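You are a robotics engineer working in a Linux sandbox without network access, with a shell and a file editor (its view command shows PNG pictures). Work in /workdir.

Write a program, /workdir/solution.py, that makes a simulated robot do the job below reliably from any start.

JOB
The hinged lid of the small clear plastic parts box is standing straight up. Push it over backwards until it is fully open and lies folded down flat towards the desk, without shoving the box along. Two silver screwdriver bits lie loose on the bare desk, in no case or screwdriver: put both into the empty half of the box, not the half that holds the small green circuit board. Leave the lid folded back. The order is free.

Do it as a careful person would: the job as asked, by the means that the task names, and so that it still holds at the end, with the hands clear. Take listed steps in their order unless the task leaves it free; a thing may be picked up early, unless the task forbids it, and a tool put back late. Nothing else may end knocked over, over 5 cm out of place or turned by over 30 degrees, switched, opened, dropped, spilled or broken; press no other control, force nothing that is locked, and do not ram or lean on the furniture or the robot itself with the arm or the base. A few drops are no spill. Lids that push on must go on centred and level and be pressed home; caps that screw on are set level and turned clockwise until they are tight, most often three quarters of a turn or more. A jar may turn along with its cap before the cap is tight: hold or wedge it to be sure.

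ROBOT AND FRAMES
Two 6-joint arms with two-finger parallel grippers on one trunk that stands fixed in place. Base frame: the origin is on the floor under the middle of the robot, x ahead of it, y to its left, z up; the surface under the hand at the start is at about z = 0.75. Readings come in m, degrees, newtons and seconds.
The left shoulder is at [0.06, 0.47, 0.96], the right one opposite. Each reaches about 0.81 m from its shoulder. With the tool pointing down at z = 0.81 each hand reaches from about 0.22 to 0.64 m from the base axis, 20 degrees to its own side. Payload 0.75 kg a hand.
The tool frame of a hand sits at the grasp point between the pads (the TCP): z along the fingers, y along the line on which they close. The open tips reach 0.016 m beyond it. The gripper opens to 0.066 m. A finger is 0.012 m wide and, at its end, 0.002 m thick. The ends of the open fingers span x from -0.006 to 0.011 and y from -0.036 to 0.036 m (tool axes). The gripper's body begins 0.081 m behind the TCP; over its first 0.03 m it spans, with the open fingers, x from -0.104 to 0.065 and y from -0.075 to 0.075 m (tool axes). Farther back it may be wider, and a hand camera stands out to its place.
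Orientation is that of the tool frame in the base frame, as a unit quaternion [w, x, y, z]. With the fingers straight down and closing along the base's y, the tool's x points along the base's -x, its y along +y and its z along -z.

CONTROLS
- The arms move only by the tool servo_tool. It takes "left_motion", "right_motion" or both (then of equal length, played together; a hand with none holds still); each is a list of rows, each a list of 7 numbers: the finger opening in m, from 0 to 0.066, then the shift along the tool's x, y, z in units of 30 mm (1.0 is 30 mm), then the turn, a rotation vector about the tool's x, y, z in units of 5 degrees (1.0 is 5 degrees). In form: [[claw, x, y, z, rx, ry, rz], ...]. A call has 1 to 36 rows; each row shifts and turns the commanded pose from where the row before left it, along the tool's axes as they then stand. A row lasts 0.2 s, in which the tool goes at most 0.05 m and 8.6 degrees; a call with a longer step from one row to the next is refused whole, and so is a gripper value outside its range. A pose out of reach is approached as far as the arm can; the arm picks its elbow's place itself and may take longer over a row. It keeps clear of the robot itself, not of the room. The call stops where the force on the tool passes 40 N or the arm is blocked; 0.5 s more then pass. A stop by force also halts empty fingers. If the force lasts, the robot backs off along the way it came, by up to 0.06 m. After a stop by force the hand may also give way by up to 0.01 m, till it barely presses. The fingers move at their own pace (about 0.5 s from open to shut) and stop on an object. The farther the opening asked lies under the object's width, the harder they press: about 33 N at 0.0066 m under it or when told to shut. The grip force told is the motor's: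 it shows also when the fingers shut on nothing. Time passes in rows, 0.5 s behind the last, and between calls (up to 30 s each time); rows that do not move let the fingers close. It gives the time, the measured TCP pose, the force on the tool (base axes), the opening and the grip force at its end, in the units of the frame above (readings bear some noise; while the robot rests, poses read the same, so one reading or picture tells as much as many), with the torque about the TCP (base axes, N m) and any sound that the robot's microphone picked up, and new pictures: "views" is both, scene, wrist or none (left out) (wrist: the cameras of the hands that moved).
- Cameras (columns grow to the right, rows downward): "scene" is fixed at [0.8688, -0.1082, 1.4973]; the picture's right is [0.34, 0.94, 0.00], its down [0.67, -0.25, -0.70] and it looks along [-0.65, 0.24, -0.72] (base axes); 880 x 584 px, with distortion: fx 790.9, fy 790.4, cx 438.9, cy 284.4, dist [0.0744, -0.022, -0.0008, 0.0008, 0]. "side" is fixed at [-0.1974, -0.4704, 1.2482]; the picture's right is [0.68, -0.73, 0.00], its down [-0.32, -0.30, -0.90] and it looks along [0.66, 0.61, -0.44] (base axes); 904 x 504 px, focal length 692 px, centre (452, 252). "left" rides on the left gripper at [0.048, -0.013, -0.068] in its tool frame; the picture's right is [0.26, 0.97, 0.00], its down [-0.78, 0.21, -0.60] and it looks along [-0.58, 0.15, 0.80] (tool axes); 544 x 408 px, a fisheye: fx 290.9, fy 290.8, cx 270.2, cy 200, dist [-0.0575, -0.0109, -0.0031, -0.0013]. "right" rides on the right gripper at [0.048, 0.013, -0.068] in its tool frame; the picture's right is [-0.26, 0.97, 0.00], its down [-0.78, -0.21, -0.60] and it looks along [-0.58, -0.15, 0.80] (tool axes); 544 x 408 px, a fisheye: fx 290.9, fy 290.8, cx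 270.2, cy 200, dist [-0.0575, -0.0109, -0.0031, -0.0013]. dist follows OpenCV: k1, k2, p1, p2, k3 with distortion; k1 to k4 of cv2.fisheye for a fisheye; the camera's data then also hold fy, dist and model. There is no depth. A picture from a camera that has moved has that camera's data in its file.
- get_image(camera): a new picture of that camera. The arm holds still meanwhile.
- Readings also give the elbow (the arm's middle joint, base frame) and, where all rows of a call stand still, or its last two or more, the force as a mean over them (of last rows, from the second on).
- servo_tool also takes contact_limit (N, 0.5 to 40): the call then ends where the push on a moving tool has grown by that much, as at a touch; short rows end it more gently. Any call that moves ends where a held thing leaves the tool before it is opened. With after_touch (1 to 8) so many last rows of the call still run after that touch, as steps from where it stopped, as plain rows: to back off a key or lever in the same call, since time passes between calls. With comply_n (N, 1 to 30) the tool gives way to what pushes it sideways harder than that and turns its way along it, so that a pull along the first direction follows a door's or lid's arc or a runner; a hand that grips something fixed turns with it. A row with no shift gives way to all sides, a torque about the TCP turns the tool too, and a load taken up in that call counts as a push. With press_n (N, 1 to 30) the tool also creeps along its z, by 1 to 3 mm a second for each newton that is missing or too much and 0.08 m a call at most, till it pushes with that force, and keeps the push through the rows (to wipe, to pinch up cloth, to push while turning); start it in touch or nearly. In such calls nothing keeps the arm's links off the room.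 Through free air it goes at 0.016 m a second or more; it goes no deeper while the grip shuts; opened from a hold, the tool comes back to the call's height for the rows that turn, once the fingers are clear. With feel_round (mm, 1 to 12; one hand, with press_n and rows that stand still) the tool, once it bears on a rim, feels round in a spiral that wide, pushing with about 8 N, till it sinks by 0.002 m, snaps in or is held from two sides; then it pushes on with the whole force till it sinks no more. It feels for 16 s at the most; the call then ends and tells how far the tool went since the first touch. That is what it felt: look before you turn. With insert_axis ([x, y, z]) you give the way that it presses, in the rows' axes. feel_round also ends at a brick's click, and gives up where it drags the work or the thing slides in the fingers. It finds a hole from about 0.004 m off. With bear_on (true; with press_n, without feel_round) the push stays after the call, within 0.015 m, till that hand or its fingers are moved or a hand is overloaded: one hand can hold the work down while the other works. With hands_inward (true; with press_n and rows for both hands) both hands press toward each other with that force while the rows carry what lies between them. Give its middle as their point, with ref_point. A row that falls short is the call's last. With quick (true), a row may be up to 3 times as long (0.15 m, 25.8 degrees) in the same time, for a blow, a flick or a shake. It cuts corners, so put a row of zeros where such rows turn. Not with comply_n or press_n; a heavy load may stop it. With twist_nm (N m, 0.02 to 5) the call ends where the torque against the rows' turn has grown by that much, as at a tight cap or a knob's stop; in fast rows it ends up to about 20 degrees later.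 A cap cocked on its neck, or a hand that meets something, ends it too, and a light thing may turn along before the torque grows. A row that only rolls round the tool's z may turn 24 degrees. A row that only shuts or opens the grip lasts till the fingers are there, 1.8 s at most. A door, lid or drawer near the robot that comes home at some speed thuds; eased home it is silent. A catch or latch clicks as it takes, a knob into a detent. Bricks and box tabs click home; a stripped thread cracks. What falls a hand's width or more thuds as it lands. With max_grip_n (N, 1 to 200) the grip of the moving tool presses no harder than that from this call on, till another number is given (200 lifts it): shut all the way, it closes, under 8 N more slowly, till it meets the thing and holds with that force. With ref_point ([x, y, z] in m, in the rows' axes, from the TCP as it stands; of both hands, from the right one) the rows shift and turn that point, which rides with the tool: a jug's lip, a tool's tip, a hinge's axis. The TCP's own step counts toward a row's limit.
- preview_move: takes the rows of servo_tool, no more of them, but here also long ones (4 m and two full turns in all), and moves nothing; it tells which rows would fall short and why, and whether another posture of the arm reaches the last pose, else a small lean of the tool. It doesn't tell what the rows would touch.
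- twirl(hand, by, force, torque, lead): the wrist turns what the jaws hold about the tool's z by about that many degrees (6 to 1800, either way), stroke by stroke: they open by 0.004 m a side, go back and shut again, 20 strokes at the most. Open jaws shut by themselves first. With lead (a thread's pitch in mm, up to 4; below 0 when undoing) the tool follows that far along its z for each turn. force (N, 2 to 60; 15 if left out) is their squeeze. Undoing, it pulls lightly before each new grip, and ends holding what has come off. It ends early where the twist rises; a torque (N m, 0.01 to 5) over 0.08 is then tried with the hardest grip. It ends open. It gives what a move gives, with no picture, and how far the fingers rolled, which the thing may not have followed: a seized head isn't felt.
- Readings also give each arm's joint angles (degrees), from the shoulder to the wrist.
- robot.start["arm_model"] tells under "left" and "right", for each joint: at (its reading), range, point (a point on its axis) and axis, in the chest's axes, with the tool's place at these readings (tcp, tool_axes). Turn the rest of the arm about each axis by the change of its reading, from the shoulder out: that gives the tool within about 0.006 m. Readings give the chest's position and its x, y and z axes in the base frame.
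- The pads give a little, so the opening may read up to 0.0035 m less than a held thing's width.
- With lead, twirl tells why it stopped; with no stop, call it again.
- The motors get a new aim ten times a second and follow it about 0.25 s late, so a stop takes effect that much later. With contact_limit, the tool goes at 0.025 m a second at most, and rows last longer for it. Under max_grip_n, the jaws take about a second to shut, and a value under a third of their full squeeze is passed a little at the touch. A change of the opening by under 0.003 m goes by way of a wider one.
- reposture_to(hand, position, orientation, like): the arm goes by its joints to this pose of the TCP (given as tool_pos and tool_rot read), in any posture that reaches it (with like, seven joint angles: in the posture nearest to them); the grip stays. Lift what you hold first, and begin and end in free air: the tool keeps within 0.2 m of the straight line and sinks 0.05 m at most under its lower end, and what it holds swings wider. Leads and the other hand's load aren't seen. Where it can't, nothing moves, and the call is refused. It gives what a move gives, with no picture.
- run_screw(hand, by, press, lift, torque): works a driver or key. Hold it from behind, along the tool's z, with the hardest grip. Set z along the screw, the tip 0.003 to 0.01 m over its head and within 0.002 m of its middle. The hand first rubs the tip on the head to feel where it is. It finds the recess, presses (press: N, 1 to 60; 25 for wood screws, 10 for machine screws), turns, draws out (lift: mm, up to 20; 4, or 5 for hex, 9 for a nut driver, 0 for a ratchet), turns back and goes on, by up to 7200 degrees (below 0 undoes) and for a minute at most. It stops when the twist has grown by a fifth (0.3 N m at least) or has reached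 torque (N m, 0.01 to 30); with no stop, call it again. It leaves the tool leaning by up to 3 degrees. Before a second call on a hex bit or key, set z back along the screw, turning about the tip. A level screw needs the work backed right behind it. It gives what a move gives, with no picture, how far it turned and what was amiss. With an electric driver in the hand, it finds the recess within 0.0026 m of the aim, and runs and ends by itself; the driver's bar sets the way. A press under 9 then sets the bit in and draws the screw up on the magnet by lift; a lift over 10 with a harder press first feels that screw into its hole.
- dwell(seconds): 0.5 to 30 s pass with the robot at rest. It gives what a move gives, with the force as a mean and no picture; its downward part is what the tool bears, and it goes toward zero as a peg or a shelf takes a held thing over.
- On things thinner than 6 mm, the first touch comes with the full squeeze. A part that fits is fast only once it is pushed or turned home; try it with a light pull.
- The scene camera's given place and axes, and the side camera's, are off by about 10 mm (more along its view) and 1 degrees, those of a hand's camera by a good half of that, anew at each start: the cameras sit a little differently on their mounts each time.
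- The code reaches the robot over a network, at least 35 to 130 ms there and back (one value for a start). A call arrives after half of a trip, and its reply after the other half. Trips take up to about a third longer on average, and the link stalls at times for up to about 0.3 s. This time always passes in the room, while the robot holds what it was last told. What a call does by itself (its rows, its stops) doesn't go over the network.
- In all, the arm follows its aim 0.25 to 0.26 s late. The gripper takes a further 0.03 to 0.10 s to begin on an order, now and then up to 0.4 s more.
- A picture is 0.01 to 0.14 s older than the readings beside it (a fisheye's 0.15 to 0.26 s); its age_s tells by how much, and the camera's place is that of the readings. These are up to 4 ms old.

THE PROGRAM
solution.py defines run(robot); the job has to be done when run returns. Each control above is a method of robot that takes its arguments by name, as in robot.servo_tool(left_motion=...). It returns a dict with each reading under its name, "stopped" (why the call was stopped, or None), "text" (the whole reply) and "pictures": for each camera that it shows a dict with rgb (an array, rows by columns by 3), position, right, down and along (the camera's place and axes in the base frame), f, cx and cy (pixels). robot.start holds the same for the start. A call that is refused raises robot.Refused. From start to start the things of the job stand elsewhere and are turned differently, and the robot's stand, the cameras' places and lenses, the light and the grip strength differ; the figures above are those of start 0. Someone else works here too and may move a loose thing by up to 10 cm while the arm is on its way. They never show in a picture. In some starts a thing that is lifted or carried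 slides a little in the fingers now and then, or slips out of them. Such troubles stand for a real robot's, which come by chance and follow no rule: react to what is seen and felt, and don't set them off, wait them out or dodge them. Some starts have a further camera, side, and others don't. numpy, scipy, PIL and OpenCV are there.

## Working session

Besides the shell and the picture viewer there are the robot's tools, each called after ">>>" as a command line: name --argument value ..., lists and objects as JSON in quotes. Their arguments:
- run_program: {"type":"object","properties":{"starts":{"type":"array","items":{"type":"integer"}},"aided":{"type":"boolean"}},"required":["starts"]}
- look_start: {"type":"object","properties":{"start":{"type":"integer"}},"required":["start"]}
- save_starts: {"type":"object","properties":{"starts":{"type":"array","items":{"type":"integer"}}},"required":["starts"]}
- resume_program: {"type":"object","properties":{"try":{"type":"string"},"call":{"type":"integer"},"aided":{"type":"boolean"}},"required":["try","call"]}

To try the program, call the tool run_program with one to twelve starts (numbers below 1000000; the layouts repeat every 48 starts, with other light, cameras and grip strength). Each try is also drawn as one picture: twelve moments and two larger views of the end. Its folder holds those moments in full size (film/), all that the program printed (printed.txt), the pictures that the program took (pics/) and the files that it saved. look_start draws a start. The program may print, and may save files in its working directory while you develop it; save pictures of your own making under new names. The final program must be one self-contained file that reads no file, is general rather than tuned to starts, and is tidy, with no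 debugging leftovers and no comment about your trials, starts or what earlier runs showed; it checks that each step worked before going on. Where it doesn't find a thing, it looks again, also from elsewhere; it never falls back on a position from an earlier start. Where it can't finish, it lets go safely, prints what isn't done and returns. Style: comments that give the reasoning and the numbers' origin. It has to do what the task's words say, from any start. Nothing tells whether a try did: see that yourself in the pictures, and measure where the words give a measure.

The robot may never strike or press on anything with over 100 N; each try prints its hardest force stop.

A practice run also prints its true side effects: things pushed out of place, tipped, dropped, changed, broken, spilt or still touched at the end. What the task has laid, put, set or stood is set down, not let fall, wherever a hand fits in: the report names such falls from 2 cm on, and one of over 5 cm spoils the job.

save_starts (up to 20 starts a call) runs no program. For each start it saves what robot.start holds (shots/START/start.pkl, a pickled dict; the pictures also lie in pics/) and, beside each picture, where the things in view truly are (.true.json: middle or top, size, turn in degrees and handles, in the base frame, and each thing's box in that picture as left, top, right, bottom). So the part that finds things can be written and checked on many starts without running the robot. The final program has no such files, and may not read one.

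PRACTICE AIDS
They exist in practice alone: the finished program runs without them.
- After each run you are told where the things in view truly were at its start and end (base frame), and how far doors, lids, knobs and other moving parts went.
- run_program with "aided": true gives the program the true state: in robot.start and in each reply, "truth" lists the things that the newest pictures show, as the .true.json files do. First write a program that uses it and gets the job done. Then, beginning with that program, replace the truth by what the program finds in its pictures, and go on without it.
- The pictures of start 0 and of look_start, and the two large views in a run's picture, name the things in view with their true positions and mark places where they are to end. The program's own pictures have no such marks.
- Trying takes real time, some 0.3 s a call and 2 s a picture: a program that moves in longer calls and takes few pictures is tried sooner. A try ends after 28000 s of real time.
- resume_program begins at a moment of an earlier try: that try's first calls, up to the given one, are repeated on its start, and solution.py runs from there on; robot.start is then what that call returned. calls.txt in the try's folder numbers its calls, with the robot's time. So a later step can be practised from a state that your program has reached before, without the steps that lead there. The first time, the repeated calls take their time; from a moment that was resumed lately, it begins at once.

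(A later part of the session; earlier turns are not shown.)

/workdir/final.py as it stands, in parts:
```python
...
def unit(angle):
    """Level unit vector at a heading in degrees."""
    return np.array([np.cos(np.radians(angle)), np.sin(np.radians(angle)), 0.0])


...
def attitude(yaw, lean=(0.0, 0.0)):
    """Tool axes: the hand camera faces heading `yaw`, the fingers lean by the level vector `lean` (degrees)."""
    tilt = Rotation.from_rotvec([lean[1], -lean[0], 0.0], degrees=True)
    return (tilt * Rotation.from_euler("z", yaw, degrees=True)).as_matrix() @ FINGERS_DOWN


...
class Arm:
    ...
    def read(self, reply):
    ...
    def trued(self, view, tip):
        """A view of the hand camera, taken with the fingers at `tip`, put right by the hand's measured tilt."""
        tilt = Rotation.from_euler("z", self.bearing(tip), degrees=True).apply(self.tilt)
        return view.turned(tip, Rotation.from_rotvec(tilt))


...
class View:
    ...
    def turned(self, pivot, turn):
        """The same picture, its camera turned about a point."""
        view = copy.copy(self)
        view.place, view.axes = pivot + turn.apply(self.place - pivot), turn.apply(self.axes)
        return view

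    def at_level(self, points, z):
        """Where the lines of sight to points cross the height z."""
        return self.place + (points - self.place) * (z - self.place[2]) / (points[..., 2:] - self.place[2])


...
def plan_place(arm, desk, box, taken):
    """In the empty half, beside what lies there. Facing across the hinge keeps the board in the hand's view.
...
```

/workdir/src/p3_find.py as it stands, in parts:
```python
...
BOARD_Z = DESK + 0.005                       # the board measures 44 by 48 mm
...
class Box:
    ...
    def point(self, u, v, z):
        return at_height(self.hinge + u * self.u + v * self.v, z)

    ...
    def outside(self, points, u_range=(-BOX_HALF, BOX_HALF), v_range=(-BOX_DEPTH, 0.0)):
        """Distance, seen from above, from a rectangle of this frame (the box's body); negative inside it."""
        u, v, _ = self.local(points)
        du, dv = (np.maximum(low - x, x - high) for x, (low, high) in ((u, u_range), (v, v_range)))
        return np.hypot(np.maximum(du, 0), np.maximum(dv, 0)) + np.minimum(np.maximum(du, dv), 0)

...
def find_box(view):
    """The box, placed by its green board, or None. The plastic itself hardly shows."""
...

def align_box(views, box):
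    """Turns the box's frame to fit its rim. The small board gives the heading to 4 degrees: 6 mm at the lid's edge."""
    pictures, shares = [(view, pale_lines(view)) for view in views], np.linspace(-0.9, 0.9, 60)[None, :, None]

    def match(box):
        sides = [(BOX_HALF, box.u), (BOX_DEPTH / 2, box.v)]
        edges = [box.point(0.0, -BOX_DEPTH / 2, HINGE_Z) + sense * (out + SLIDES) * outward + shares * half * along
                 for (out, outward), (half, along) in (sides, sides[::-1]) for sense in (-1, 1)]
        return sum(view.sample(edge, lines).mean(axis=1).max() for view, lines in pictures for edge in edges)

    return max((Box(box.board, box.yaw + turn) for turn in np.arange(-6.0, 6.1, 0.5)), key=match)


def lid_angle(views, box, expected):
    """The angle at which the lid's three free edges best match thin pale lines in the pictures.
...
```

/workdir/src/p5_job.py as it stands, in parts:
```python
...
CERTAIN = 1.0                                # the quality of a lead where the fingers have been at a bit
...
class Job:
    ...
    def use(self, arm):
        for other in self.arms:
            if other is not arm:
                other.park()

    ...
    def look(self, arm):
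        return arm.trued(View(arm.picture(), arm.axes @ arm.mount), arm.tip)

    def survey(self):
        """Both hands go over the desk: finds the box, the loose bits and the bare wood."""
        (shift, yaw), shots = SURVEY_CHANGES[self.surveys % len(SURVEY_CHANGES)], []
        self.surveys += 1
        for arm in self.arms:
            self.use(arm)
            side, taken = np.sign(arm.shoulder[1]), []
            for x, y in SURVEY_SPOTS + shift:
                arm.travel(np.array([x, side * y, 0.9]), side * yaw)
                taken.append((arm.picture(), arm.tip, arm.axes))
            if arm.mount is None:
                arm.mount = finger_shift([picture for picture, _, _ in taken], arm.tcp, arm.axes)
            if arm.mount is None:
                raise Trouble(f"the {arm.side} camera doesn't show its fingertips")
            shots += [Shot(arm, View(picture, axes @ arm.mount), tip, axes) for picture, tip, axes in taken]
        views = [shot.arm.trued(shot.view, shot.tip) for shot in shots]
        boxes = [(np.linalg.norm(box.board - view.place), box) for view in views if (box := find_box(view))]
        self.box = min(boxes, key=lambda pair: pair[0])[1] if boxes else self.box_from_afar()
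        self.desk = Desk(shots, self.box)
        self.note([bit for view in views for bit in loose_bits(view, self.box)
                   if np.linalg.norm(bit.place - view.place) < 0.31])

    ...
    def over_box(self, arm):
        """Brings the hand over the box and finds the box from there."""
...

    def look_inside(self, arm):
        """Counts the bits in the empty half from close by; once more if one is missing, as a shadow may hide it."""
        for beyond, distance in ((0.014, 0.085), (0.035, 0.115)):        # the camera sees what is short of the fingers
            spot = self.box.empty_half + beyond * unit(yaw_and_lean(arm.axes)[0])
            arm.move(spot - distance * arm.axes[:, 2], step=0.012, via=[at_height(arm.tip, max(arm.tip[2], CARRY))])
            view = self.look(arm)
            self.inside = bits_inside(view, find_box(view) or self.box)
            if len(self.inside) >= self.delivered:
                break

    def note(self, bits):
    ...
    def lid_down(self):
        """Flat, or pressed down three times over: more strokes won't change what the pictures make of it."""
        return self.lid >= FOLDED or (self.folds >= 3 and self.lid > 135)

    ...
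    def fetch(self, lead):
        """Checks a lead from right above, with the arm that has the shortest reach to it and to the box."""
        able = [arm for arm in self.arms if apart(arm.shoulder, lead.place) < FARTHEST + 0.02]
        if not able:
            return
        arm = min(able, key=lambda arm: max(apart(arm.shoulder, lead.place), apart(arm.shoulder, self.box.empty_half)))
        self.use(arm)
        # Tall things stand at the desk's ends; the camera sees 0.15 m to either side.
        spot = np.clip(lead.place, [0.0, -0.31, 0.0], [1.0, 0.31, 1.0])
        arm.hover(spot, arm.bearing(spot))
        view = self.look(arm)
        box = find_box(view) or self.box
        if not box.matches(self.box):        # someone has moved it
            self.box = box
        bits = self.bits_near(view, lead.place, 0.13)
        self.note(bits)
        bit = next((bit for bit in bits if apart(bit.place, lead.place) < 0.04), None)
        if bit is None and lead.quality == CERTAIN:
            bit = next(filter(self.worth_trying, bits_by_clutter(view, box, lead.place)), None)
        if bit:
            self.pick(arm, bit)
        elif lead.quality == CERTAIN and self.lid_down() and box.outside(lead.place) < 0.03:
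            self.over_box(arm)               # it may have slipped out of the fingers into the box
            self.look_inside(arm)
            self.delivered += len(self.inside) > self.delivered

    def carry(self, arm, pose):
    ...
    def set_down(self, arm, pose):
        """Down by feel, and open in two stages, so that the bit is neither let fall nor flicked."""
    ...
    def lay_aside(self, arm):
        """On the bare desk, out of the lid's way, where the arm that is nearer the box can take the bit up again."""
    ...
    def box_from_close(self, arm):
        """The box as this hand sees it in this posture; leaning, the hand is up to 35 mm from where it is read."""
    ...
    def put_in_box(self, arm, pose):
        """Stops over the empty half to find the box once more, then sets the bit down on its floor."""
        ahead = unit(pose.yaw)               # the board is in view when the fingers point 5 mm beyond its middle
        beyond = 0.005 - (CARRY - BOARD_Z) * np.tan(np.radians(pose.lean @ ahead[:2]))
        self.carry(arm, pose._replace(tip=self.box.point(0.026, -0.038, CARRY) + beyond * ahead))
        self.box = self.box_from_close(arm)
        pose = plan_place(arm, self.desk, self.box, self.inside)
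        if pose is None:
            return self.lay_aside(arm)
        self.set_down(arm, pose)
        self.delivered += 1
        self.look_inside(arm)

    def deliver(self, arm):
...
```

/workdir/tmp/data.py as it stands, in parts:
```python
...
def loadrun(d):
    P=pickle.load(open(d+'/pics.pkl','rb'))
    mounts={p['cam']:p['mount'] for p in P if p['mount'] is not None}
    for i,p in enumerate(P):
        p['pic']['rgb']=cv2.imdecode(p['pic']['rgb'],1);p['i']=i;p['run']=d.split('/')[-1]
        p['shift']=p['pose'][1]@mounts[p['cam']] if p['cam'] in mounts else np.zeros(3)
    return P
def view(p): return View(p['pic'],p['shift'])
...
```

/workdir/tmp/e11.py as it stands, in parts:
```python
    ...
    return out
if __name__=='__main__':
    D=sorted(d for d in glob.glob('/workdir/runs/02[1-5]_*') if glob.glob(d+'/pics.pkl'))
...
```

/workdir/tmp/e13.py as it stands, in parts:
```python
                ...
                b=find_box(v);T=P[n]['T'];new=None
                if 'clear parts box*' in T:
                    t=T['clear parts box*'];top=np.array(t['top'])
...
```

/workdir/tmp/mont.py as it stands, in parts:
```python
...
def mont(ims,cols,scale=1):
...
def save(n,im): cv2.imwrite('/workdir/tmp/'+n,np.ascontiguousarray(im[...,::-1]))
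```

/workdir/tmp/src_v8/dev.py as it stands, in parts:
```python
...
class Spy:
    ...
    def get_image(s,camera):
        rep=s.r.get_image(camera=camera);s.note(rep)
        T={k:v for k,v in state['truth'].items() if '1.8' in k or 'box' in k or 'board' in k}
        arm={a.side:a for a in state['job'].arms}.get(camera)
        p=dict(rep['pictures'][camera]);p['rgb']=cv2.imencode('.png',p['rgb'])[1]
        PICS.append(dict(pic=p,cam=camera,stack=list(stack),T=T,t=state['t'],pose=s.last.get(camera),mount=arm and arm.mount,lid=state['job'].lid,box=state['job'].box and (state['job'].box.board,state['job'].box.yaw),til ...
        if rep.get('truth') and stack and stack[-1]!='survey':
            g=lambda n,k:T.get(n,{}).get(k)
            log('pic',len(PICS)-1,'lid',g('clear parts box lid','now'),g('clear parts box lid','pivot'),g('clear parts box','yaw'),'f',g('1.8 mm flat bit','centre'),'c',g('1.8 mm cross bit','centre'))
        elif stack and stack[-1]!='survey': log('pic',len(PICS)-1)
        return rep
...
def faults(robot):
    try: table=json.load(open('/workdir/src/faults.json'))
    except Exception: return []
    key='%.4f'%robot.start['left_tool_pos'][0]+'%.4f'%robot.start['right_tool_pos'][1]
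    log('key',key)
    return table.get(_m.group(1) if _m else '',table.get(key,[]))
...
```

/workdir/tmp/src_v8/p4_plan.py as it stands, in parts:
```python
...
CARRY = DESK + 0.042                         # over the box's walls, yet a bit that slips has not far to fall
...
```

```bash
cd /workdir && grep -E "pic |> (pick|fold|tip|raise|set_down|straddle|lay)|<insp|plan_grasp|!" runs/032_start501493/dev.txt | cut -c1-170 | sed -n 1,75p
```

```text
  46.3    pic 16 lid 94.8 [0.374, -0.191, 0.773] 176.0 f [0.299, -0.227, 0.752] c [0.506, 0.204, 0.752]
  47.9    pic 17 lid 94.8 [0.374, -0.191, 0.773] 176.0 f [0.299, -0.227, 0.752] c [0.506, 0.204, 0.752]
  47.9   <inspect Box([0.3744 -0.2014] 173) lid 92.66936875488373 tilt [-0.3 -3.6]
  52.2    pic 18 lid 94.8 [0.374, -0.191, 0.773] 176.0 f [0.299, -0.227, 0.752] c [0.506, 0.204, 0.752]
  53.9    pic 19 lid 94.8 [0.374, -0.191, 0.773] 176.0 f [0.299, -0.227, 0.752] c [0.506, 0.204, 0.752]
  55.6    pic 20 lid 94.8 [0.374, -0.191, 0.773] 176.0 f [0.299, -0.227, 0.752] c [0.506, 0.204, 0.752]
  55.6     < plan_grasp None
  55.6   < plan_grasp Pose([0.3027 -0.2352 0.7500] yaw41 lean[13.  1.] c15.2)
  55.6   < plan_grasp Pose([0.3027 -0.2352 0.7500] yaw41 lean[6. 0.] c8.7)
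  55.6   > pick  right Bit([0.3027 -0.2352] ax-154 q0.17)
  55.6    < plan_grasp Pose([0.3027 -0.2352 0.7500] yaw41 lean[13.  1.] c15.2)
  61.0    pic 21 lid 94.8 [0.374, -0.191, 0.773] 176.0 f [0.299, -0.227, 0.752] c [0.506, 0.204, 0.752]
  62.6    pic 22 lid 94.8 [0.374, -0.191, 0.773] 176.0 f [0.299, -0.227, 0.752] c [0.506, 0.204, 0.752]
  64.1    pic 23 lid 94.8 [0.374, -0.191, 0.773] 176.0 f [0.299, -0.227, 0.752] c [0.506, 0.204, 0.752]
  64.1    > straddle  right Bit([0.3063 -0.2393] ax-154 q0.94) Pose([0.3027 -0.2352 0.7500] yaw41 lean[13.  1.] c15.2) -0.004
  71.2     pic 24 lid 94.8 [0.374, -0.191, 0.773] 176.0 f [0.299, -0.227, 0.752] c [0.506, 0.204, 0.752]
  75.6   > lay_aside  right
  81.7    > set_down  right Pose([0.4950 -0.1000 0.7530] yaw40 lean[ 3. -3.] c4.8)
 102.1    pic 25 lid 91.2 [0.374, -0.19, 0.773] 176.0 f [0.491, -0.097, 0.752] c [0.506, 0.204, 0.752]
 103.8    pic 26 lid 91.2 [0.374, -0.19, 0.773] 176.0 f [0.491, -0.097, 0.752] c [0.506, 0.204, 0.752]
 103.8   <inspect Box([0.3741 -0.2016] 173) lid 89.13780896205711 tilt [-0.5 -3.3]
 108.3    pic 27 lid 91.2 [0.374, -0.19, 0.773] 176.0 f [0.491, -0.097, 0.752] c [0.506, 0.204, 0.752]
 110.0    pic 28 lid 91.2 [0.374, -0.19, 0.773] 176.0 f [0.491, -0.097, 0.752] c [0.506, 0.204, 0.752]
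 111.7    pic 29 lid 91.2 [0.374, -0.19, 0.773] 176.0 f [0.491, -0.097, 0.752] c [0.506, 0.204, 0.752]
 115.8    pic 30 lid 91.2 [0.374, -0.19, 0.773] 176.0 f [0.491, -0.097, 0.752] c [0.506, 0.204, 0.752]
 117.4    pic 31 lid 91.2 [0.374, -0.19, 0.773] 176.0 f [0.491, -0.097, 0.752] c [0.506, 0.204, 0.752]
 117.4   <inspect Box([0.3758 -0.2014] 173) lid 89.16332917237193 tilt [-0.9 -3.8]
 117.4   > fold_lid  right
 135.8    pic 32 lid 170.0 [0.365, -0.187, 0.773] -176.0 f [0.491, -0.097, 0.752] c [0.506, 0.204, 0.752]
 137.5    pic 33 lid 170.0 [0.365, -0.187, 0.773] -176.0 f [0.491, -0.097, 0.752] c [0.506, 0.204, 0.752]
 137.5   <inspect Box([0.3620 -0.1963] 175) lid 121.02967700063441 tilt [-1.2 -3.5]
 141.9    pic 34 lid 170.0 [0.365, -0.187, 0.773] -176.0 f [0.491, -0.097, 0.752] c [0.506, 0.204, 0.752]
 143.6    pic 35 lid 170.0 [0.365, -0.187, 0.773] -176.0 f [0.491, -0.097, 0.752] c [0.506, 0.204, 0.752]
 145.3    pic 36 lid 170.0 [0.365, -0.187, 0.773] -176.0 f [0.491, -0.097, 0.752] c [0.506, 0.204, 0.752]
 149.4    pic 37 lid 170.0 [0.365, -0.187, 0.773] -176.0 f [0.491, -0.097, 0.752] c [0.506, 0.204, 0.752]
 151.2    pic 38 lid 170.0 [0.365, -0.187, 0.773] -176.0 f [0.491, -0.097, 0.752] c [0.506, 0.204, 0.752]
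 151.2   <inspect Box([0.3612 -0.1998] 178) lid 120.42522190565705 tilt [-0.8 -2.6]
 151.2   > fold_lid  right
 169.0    pic 39 lid 170.0 [0.365, -0.187, 0.773] -176.0 f [0.491, -0.097, 0.752] c [0.506, 0.204, 0.752]
 170.7    pic 40 lid 170.0 [0.365, -0.187, 0.773] -176.0 f [0.491, -0.097, 0.752] c [0.506, 0.204, 0.752]
 170.7   <inspect Box([0.3626 -0.1971] 178) lid 170.0 tilt [-0.4 -3.7]
 176.6   pic 41 lid 170.0 [0.365, -0.187, 0.773] -176.0 f [0.491, -0.097, 0.752] c [0.506, 0.204, 0.752]
 176.6   > pick  right Bit([0.4974 -0.1049] ax-139 q0.19)
 176.6    < plan_grasp Pose([0.4974 -0.1049 0.7500] yaw26 lean[13.  7.] c2.9)
 180.3    pic 42 lid 170.0 [0.365, -0.187, 0.773] -176.0 f [0.491, -0.097, 0.752] c [0.506, 0.204, 0.752]
 182.0    pic 43 lid 170.0 [0.365, -0.187, 0.773] -176.0 f [0.491, -0.097, 0.752] c [0.506, 0.204, 0.752]
 183.5    pic 44 lid 170.0 [0.365, -0.187, 0.773] -176.0 f [0.491, -0.097, 0.752] c [0.506, 0.204, 0.752]
 183.5    > straddle  right Bit([0.4932 -0.1063] ax-139 q0.85) Pose([0.4974 -0.1049 0.7500] yaw26 lean[13.  7.] c2.9) -0.004
 192.5     pic 45 lid 170.0 [0.365, -0.187, 0.773] -176.0 f [0.491, -0.097, 0.752] c [0.506, 0.204, 0.752]
 203.2     pic 46 lid 170.0 [0.365, -0.187, 0.773] -176.0 f [0.491, -0.097, 0.752] c [0.506, 0.204, 0.752]
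 213.6     pic 47 lid 170.0 [0.365, -0.187, 0.773] -176.0 f [0.335, -0.147, 0.797] c [0.506, 0.204, 0.752]
 213.6    > set_down  right Pose([0.3382 -0.1630 0.7560] yaw83 lean[ 4. -0.] c1.0)
 229.5     pic 48 lid 170.0 [0.363, -0.186, 0.773] -176.0 f [0.329, -0.162, 0.754] c [0.506, 0.204, 0.752]
 238.8   pic 49 lid 170.0 [0.363, -0.186, 0.773] -176.0 f [0.329, -0.162, 0.754] c [0.506, 0.204, 0.752]
 238.8   > pick  left Bit([0.5086 0.2068] ax86 q0.18)
 238.8    < plan_grasp Pose([0.5086 0.2068 0.7500] yaw-109 lean[-5. -3.] c5.8)
 245.2    pic 50 lid 170.0 [0.363, -0.186, 0.773] -176.0 f [0.329, -0.162, 0.754] c [0.506, 0.204, 0.752]
 246.9    pic 51 lid 170.0 [0.363, -0.186, 0.773] -176.0 f [0.329, -0.162, 0.754] c [0.506, 0.204, 0.752]
 248.4    pic 52 lid 170.0 [0.363, -0.186, 0.773] -176.0 f [0.329, -0.162, 0.754] c [0.506, 0.204, 0.752]
 248.4    > straddle  left Bit([0.5042 0.2054] ax84 q0.93) Pose([0.5086 0.2068 0.7500] yaw-109 lean[-5. -3.] c5.8) -0.004
 255.3     pic 53 lid 170.0 [0.363, -0.186, 0.773] -176.0 f [0.329, -0.162, 0.754] c [0.506, 0.204, 0.752]
 270.0     pic 54 lid 170.0 [0.363, -0.186, 0.773] -176.0 f [0.329, -0.162, 0.754] c [0.343, -0.13, 0.794]
 270.0    > set_down  left Pose([0.3326 -0.1518 0.7560] yaw-94 lean[ 10. -29.] c11.1)
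 284.0     pic 55 lid 170.0 [0.363, -0.186, 0.773] -176.0 f [0.329, -0.164, 0.754] c [0.335, -0.147, 0.754]
 295.3   pic 56 lid 170.0 [0.363, -0.186, 0.773] -176.0 f [0.329, -0.164, 0.754] c [0.335, -0.147, 0.754]
 296.9   pic 57 lid 170.0 [0.363, -0.186, 0.773] -176.0 f [0.329, -0.164, 0.754] c [0.335, -0.147, 0.754]
 296.9  <inspect Box([0.3607 -0.1977] 178) lid 170.0 tilt [-0.6 -3.6]
```

```bash
cd /workdir && awk '$1>=117.4 && $1<=136' runs/032_start501493/dev.txt | cut -c1-150; cd tmp; python -c "
from data import *
import p3_find as F
P=loadrun('/workdir/runs/032_start501493')
ims=[P[n]['pic']['rgb'][:300] for n in (30,32,33,39)]
save('a.png',mont(ims,2,1.4))
"
```

```text
 117.4    . r [0.3778 -0.1703 0.9483] w0.0659 g0 [-2.4, -1.3, -9.9]  
 117.4    pic 31 lid 91.2 [0.374, -0.19, 0.773] 176.0 f [0.491, -0.097, 0.752] c [0.506, 0.204, 0.752]
 117.4   <inspect Box([0.3758 -0.2014] 173) lid 89.16332917237193 tilt [-0.9 -3.8]
 117.4   > fold_lid  right
 117.4    > stroke  right [[0.3805 -0.1639 0.8310], [0.3768 -0.1937 0.8310], [0.3761 -0.1991 0.8308], [0.3754 -0.2045 0.8301], [0.3747 -0.2100 0.8289]
 117.4     < best_pose Pose([0.3688 -0.2569 0.7971] yaw-97 lean[ 0. -0.] c0.1)
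 119.3     . r [0.3821 -0.1630 0.8877] w0.0003 g17 [4.9, 3.1, 5.8]  
 121.3     . r [0.3788 -0.1640 0.8311] w0.0003 g18 [0.6, 1.3, 4.8]  
 125.8     . r [0.3677 -0.2565 0.7957] w0.0003 g17 [11.1, 8.9, -4.7]  
 127.4    . r [0.3667 -0.2589 0.7875] w0.0003 g18 [-4.5, -2.1, 5.4]  
 127.4    > lower right 0.781
 128.4     . r [0.3671 -0.2586 0.7866] w0.0003 g17 [-2.6, -0.8, 5.0]  
 129.3     . r [0.3672 -0.2587 0.7843] w0.0003 g18 [-2.9, -1.5, 4.7]  
 130.3     . r [0.3683 -0.2584 0.7828] w0.0003 g17 [-0.5, 1.2, 6.3]  
 131.2     . r [0.3685 -0.2583 0.7810] w0.0003 g17 [1.1, 0.9, 6.4]  
 131.2  > open_lid 
 131.2   > inspect  right
 134.0    . r [0.3678 -0.2574 0.8844] w0.0003 g17 [-3.5, -0.6, -10.1]  
 135.8    . r [0.3819 -0.1704 0.8849] w0.0656 g0 [-12.5, -12.8, -3.6]  
 135.8    pic 32 lid 170.0 [0.365, -0.187, 0.773] -176.0 f [0.491, -0.097, 0.752] c [0.506, 0.204, 0.752]
```

View /workdir/tmp/a.png

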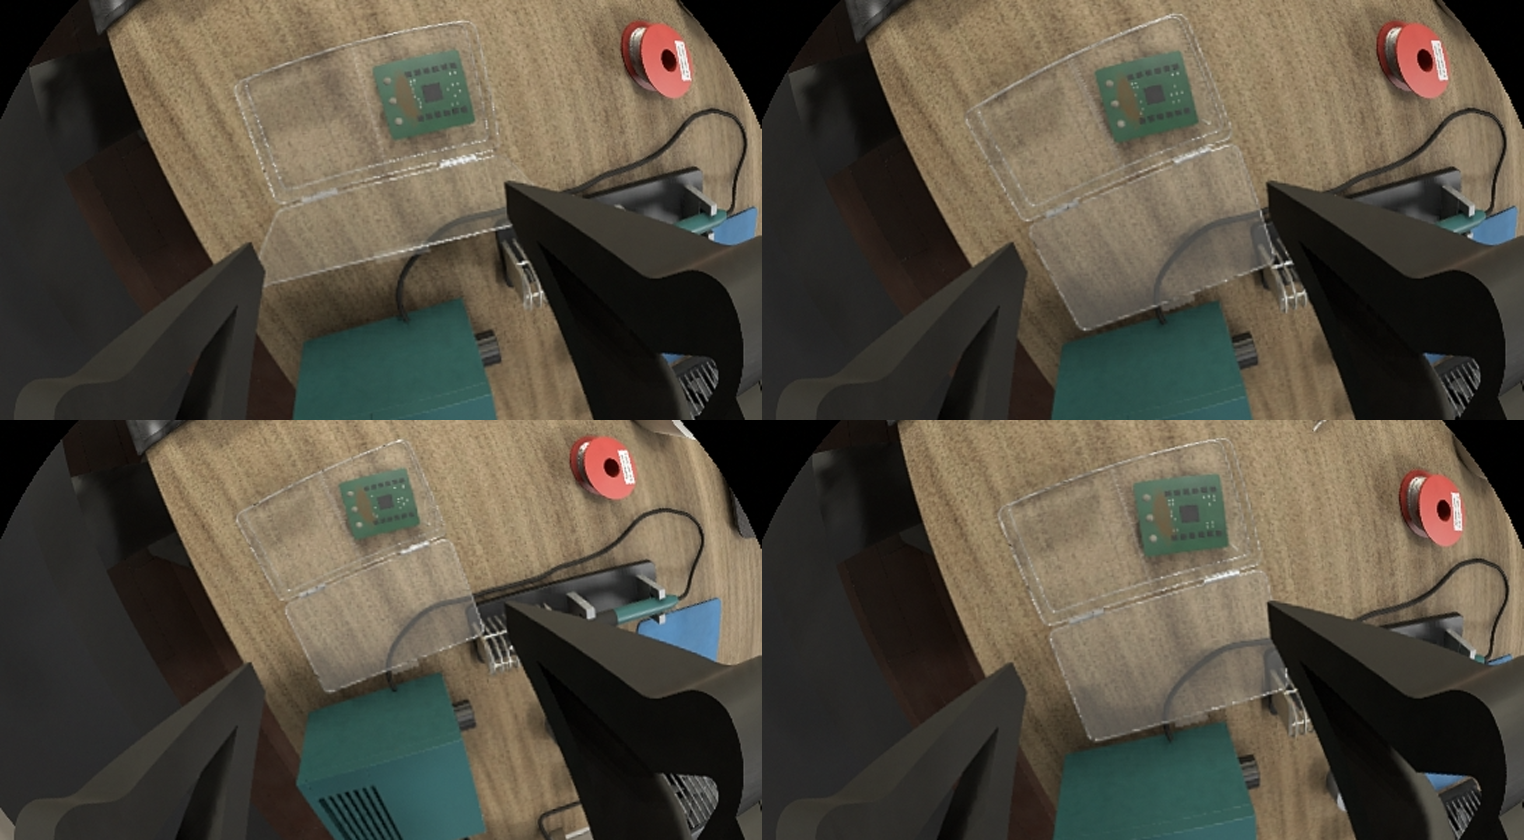

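```bash
cd /workdir/tmp && python - <<'EOF'
import glob,re
n=f=0
for d in sorted(glob.glob('/workdir/runs/0[23][0-9]_*/dev.txt')):
    a=None
    for l in open(d):
        m=re.search(r'> (put_in_box|set_down) +\w+ Pose\(\[\S+ \S+ (\S+)\] yaw(\S+) lean\[ *(\S+) +(\S+) *\]',l)
        if m and m.group(1)=='put_in_box': a=[float(x) for x in m.groups()[2:]]
        elif m and a:
            b=[float(x) for x in m.groups()[2:]];n+=1
            if abs((a[0]-b[0]+180)%360-180)>30 or abs(a[1]-b[1])+abs(a[2]-b[2])>12: f+=1;print(d.split('/')[-2],m.group(2),a,b)
            a=None
print(n,f)
EOF
cat > e14.py <<'EOF'
from data import *
import p3_find as F, inspect as I, glob
from p3_find import *
from multiprocessing import Pool
ns=dict(vars(F));exec(I.getsource(F.align_box).replace('np.arange(-6.0, 6.1, 0.5)','np.arange(-10.0, 10.1, 0.5)'),ns);wide=ns['align_box']
def one(d):
    cv2.setNumThreads(1);P=loadrun(d);out=[]
    for p,q in zip(P,P[1:]):
        if not(p['stack'][-1]=='inspect'==q['stack'][-1] and q['pose'][0][2]-p['pose'][0][2]>0.04 and 'clear parts box lid' in p['T']): continue
        S=[]
        for e in (p,q):
            a=Arm.__new__(Arm);a.tilt=e['tilt'];a.shoulder=np.array([0.06,0.47 if e['cam']=='left' else -0.47,0.96]);t=e['pose'][0]+e['pose'][1]@TIP
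            v=a.trued(view(e),t);b=find_box(v)
            if b: S.append((v,t,b.board))
        if len(S)<2: continue
        def places(tilt):
            turn=Rotation.from_rotvec([*tilt,0.0]);return [v.turned(t,turn).at_level(t+turn.apply(bd-t),BOARD_Z) for v,t,bd in S]
        tilt=least_squares(lambda t:np.subtract(*places(t))[:2],[0.,0.],bounds=(-.15,.15)).x
        V=[v.turned(t,Rotation.from_rotvec([*tilt,0.])) for v,t,_ in S];b=find_box(V[0])
        if not b: continue
        b1,b2=F.align_box(V,b),wide(V,b);true=p['T']['clear parts box lid']['now']
        if abs(b1.yaw-b2.yaw)>0.01: out.append((d.split('/')[-1],p['i'],round(b.yaw,1),round(b1.yaw,1),round(b2.yaw,1),p['T'].get('clear parts box*',{}).get('yaw'),'lid',true,round(lid_angle(V,b1,170 if true>150 else true)),round(lid_angle(V,b2,170 if true>150 else true))))
        else: out.append(None)
    return out
if __name__=='__main__':
    D=sorted(d for d in glob.glob('/workdir/runs/0[123][0-9]_*') if glob.glob(d+'/pics.pkl') and int(d.split('/')[-1][:3])>=19)
    with Pool(2) as pool: R=sum(pool.map(one,D,1),[])
    print(len(R));[print(r) for r in R if r]
EOF
time python e14.py
```

```text
020_start194 0.7560 [-67.0, 16.0, 3.0] [-67.0, -2.0, -5.0]
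020_start278 0.7560 [80.0, 4.0, -1.0] [-100.0, 4.0, -1.0]
021_start303 0.7560 [-87.0, 8.0, -4.0] [93.0, -0.0, 0.0]
021_start305 0.7560 [5.0, -1.0, 8.0] [-170.0, -1.0, 8.0]
021_start310 0.7560 [165.0, 1.0, -13.0] [-13.0, 6.0, -10.0]
021_start310 0.7560 [167.0, 3.0, 12.0] [-16.0, -1.0, -4.0]
022_start316 0.7560 [-80.0, 22.0, -8.0] [-88.0, 1.0, -20.0]
024_start289 0.7560 [-88.0, -4.0, -0.0] [93.0, 4.0, 0.0]
024_start326 0.7560 [81.0, -4.0, 1.0] [-99.0, 4.0, -1.0]
025_start189 0.7560 [69.0, 13.0, -10.0] [69.0, 26.0, -10.0]
025_start332 0.7560 [103.0, 10.0, -6.0] [-68.0, 16.0, -7.0]
028_start1843 0.7560 [74.0, 12.0, -3.0] [-100.0, 15.0, -7.0]
032_start10114 0.7560 [-82.0, 23.0, -17.0] [103.0, 22.0, -7.0]
91 13
284
('032_start501493', 32, np.float64(171.9), np.float64(174.9), np.float64(180.9), -176.0, 'lid', 170.0, 121, 170)
('032_start501493', 37, np.float64(172.2), np.float64(178.2), np.float64(180.7), -176.0, 'lid', 170.0, 170, 170)
('032_start501493', 39, np.float64(172.1), np.float64(178.1), np.float64(180.6), -176.0, 'lid', 170.0, 170, 170)
('032_start501493', 56, np.float64(172.4), np.float64(178.4), np.float64(180.9), -176.0, 'lid', 170.0, 170, 170)
real	0m24.930s
user	0m46.533s
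sys	0m2.266s
```

```bash
cd /workdir && python - <<'EOF'
def sub(p,old,new):
    s=open(p).read();assert s.count(old)==1,old;open(p,'w').write(s.replace(old,new))
p='src/p3_find.py'
sub(p,'''"""Turns the box's frame to fit its rim. The small board gives the heading to 4 degrees: 6 mm at the lid's edge."""''',
      '''"""Turns the box's frame to fit its rim. The board is small and lies loose, so it may be 10 degrees askew."""''')
sub(p,'np.arange(-6.0, 6.1, 0.5)','np.arange(-10.0, 10.1, 0.5)')
p='src/p5_job.py'
sub(p,'def look_inside(self, arm):','def look_inside(self, arm, expected):')
sub(p,'''            if len(self.inside) >= self.delivered:
                break
''','''            if len(self.inside) >= expected:
                break

    def slipped_into_box(self, arm, lead):
        """Whether a bit that the fingers lost over the box, or close by it, shows in the empty half."""
        if lead.quality != CERTAIN or not self.lid_down() or self.box.outside(lead.place) > 0.03:
            return False
        self.over_box(arm)
        self.look_inside(arm, self.delivered + 1)
        return len(self.inside) > self.delivered
''')
sub(p,'''        self.use(arm)
        # Tall things stand''','''        self.use(arm)
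        if self.slipped_into_box(arm, lead):
            self.delivered += 1
            return
        # Tall things stand''')
sub(p,'''        elif lead.quality == CERTAIN and self.lid_down() and box.outside(lead.place) < 0.03:
            self.over_box(arm)               # it may have slipped out of the fingers into the box
            self.look_inside(arm)
            self.delivered += len(self.inside) > self.delivered
''','')
sub(p,'''        ahead = unit(pose.yaw)               # the board is in view when the fingers point 5 mm beyond its middle
        beyond = 0.005 - (CARRY - BOARD_Z) * np.tan(np.radians(pose.lean @ ahead[:2]))
        self.carry(arm, pose._replace(tip=self.box.point(0.026, -0.038, CARRY) + beyond * ahead))
        self.box = self.box_from_close(arm)
        pose = plan_place(arm, self.desk, self.box, self.inside)
        if pose is None:
            return self.lay_aside(arm)
        self.set_down(arm, pose)
        self.delivered += 1
        self.look_inside(arm)
''','''        for _ in range(3):
            ahead = unit(pose.yaw)           # the board is in view when the fingers point 5 mm beyond its middle
            beyond = 0.005 - (CARRY - BOARD_Z) * np.tan(np.radians(pose.lean @ ahead[:2]))
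            self.carry(arm, pose._replace(tip=self.box.point(0.026, -0.038, CARRY) + beyond * ahead))
            self.box = self.box_from_close(arm)
            pose = plan_place(arm, self.desk, self.box, self.inside)
            if pose is None:
                return self.lay_aside(arm)
            # The hand's error changes as it turns, by 5 mm in 15 degrees; a larger turn calls for another look.
            if Rotation.from_matrix(arm.axes.T @ attitude(pose.yaw, pose.lean)).magnitude() < np.radians(15):
                break
        self.set_down(arm, pose)
        self.delivered += 1
        self.look_inside(arm, self.delivered)
''')
EOF
grep -n "look_inside" src/*.py; awk 'length>120' src/p*.py; grep -o '"[0-9.-]*": *\[' src/faults*.json | head; grep -h "key\|cwd" runs/032_start10114/dev.txt; ls src tmp/*.json 2>/dev/null | head -20
```

```text
src/dev.py:32:        elif name=='look_inside': log('<inside',fmt(a[0].inside))
src/p5_job.py:118:    def look_inside(self, arm, expected):
src/p5_job.py:133:        self.look_inside(arm, self.delivered + 1)
src/p5_job.py:389:        self.look_inside(arm, self.delivered)
   0.0  cwd /workdir/runs/032_start10114
   0.0  key 0.3643-0.1510
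src:
__pycache__
dev.py
exp.py
faults.json
p1_motion.py
p2_view.py
p3_find.py
p4_plan.py
p5_job.py
```

```bash
cd /workdir && python - <<'EOF'
p='src/p5_job.py';s=open(p).read()
old="# The hand's error changes as it turns, by 5 mm in 15 degrees; a larger turn calls for another look."
assert old in s
open(p,'w').write(s.replace(old,"# The hand's error changes as it turns, so any more than a slight turn calls for another look."))
import json
json.dump({"278":[{"kind":"slip","n":2,"in":"set_down","share":0.6}],
           "305":[{"kind":"slip","n":1,"in":"set_down","share":0.3}],
           "332":[{"kind":"slip","n":1,"in":"carry","share":0.85}]},open('src/faults.json','w'))
EOF
python build.py dev
```

```text
(no output)
```

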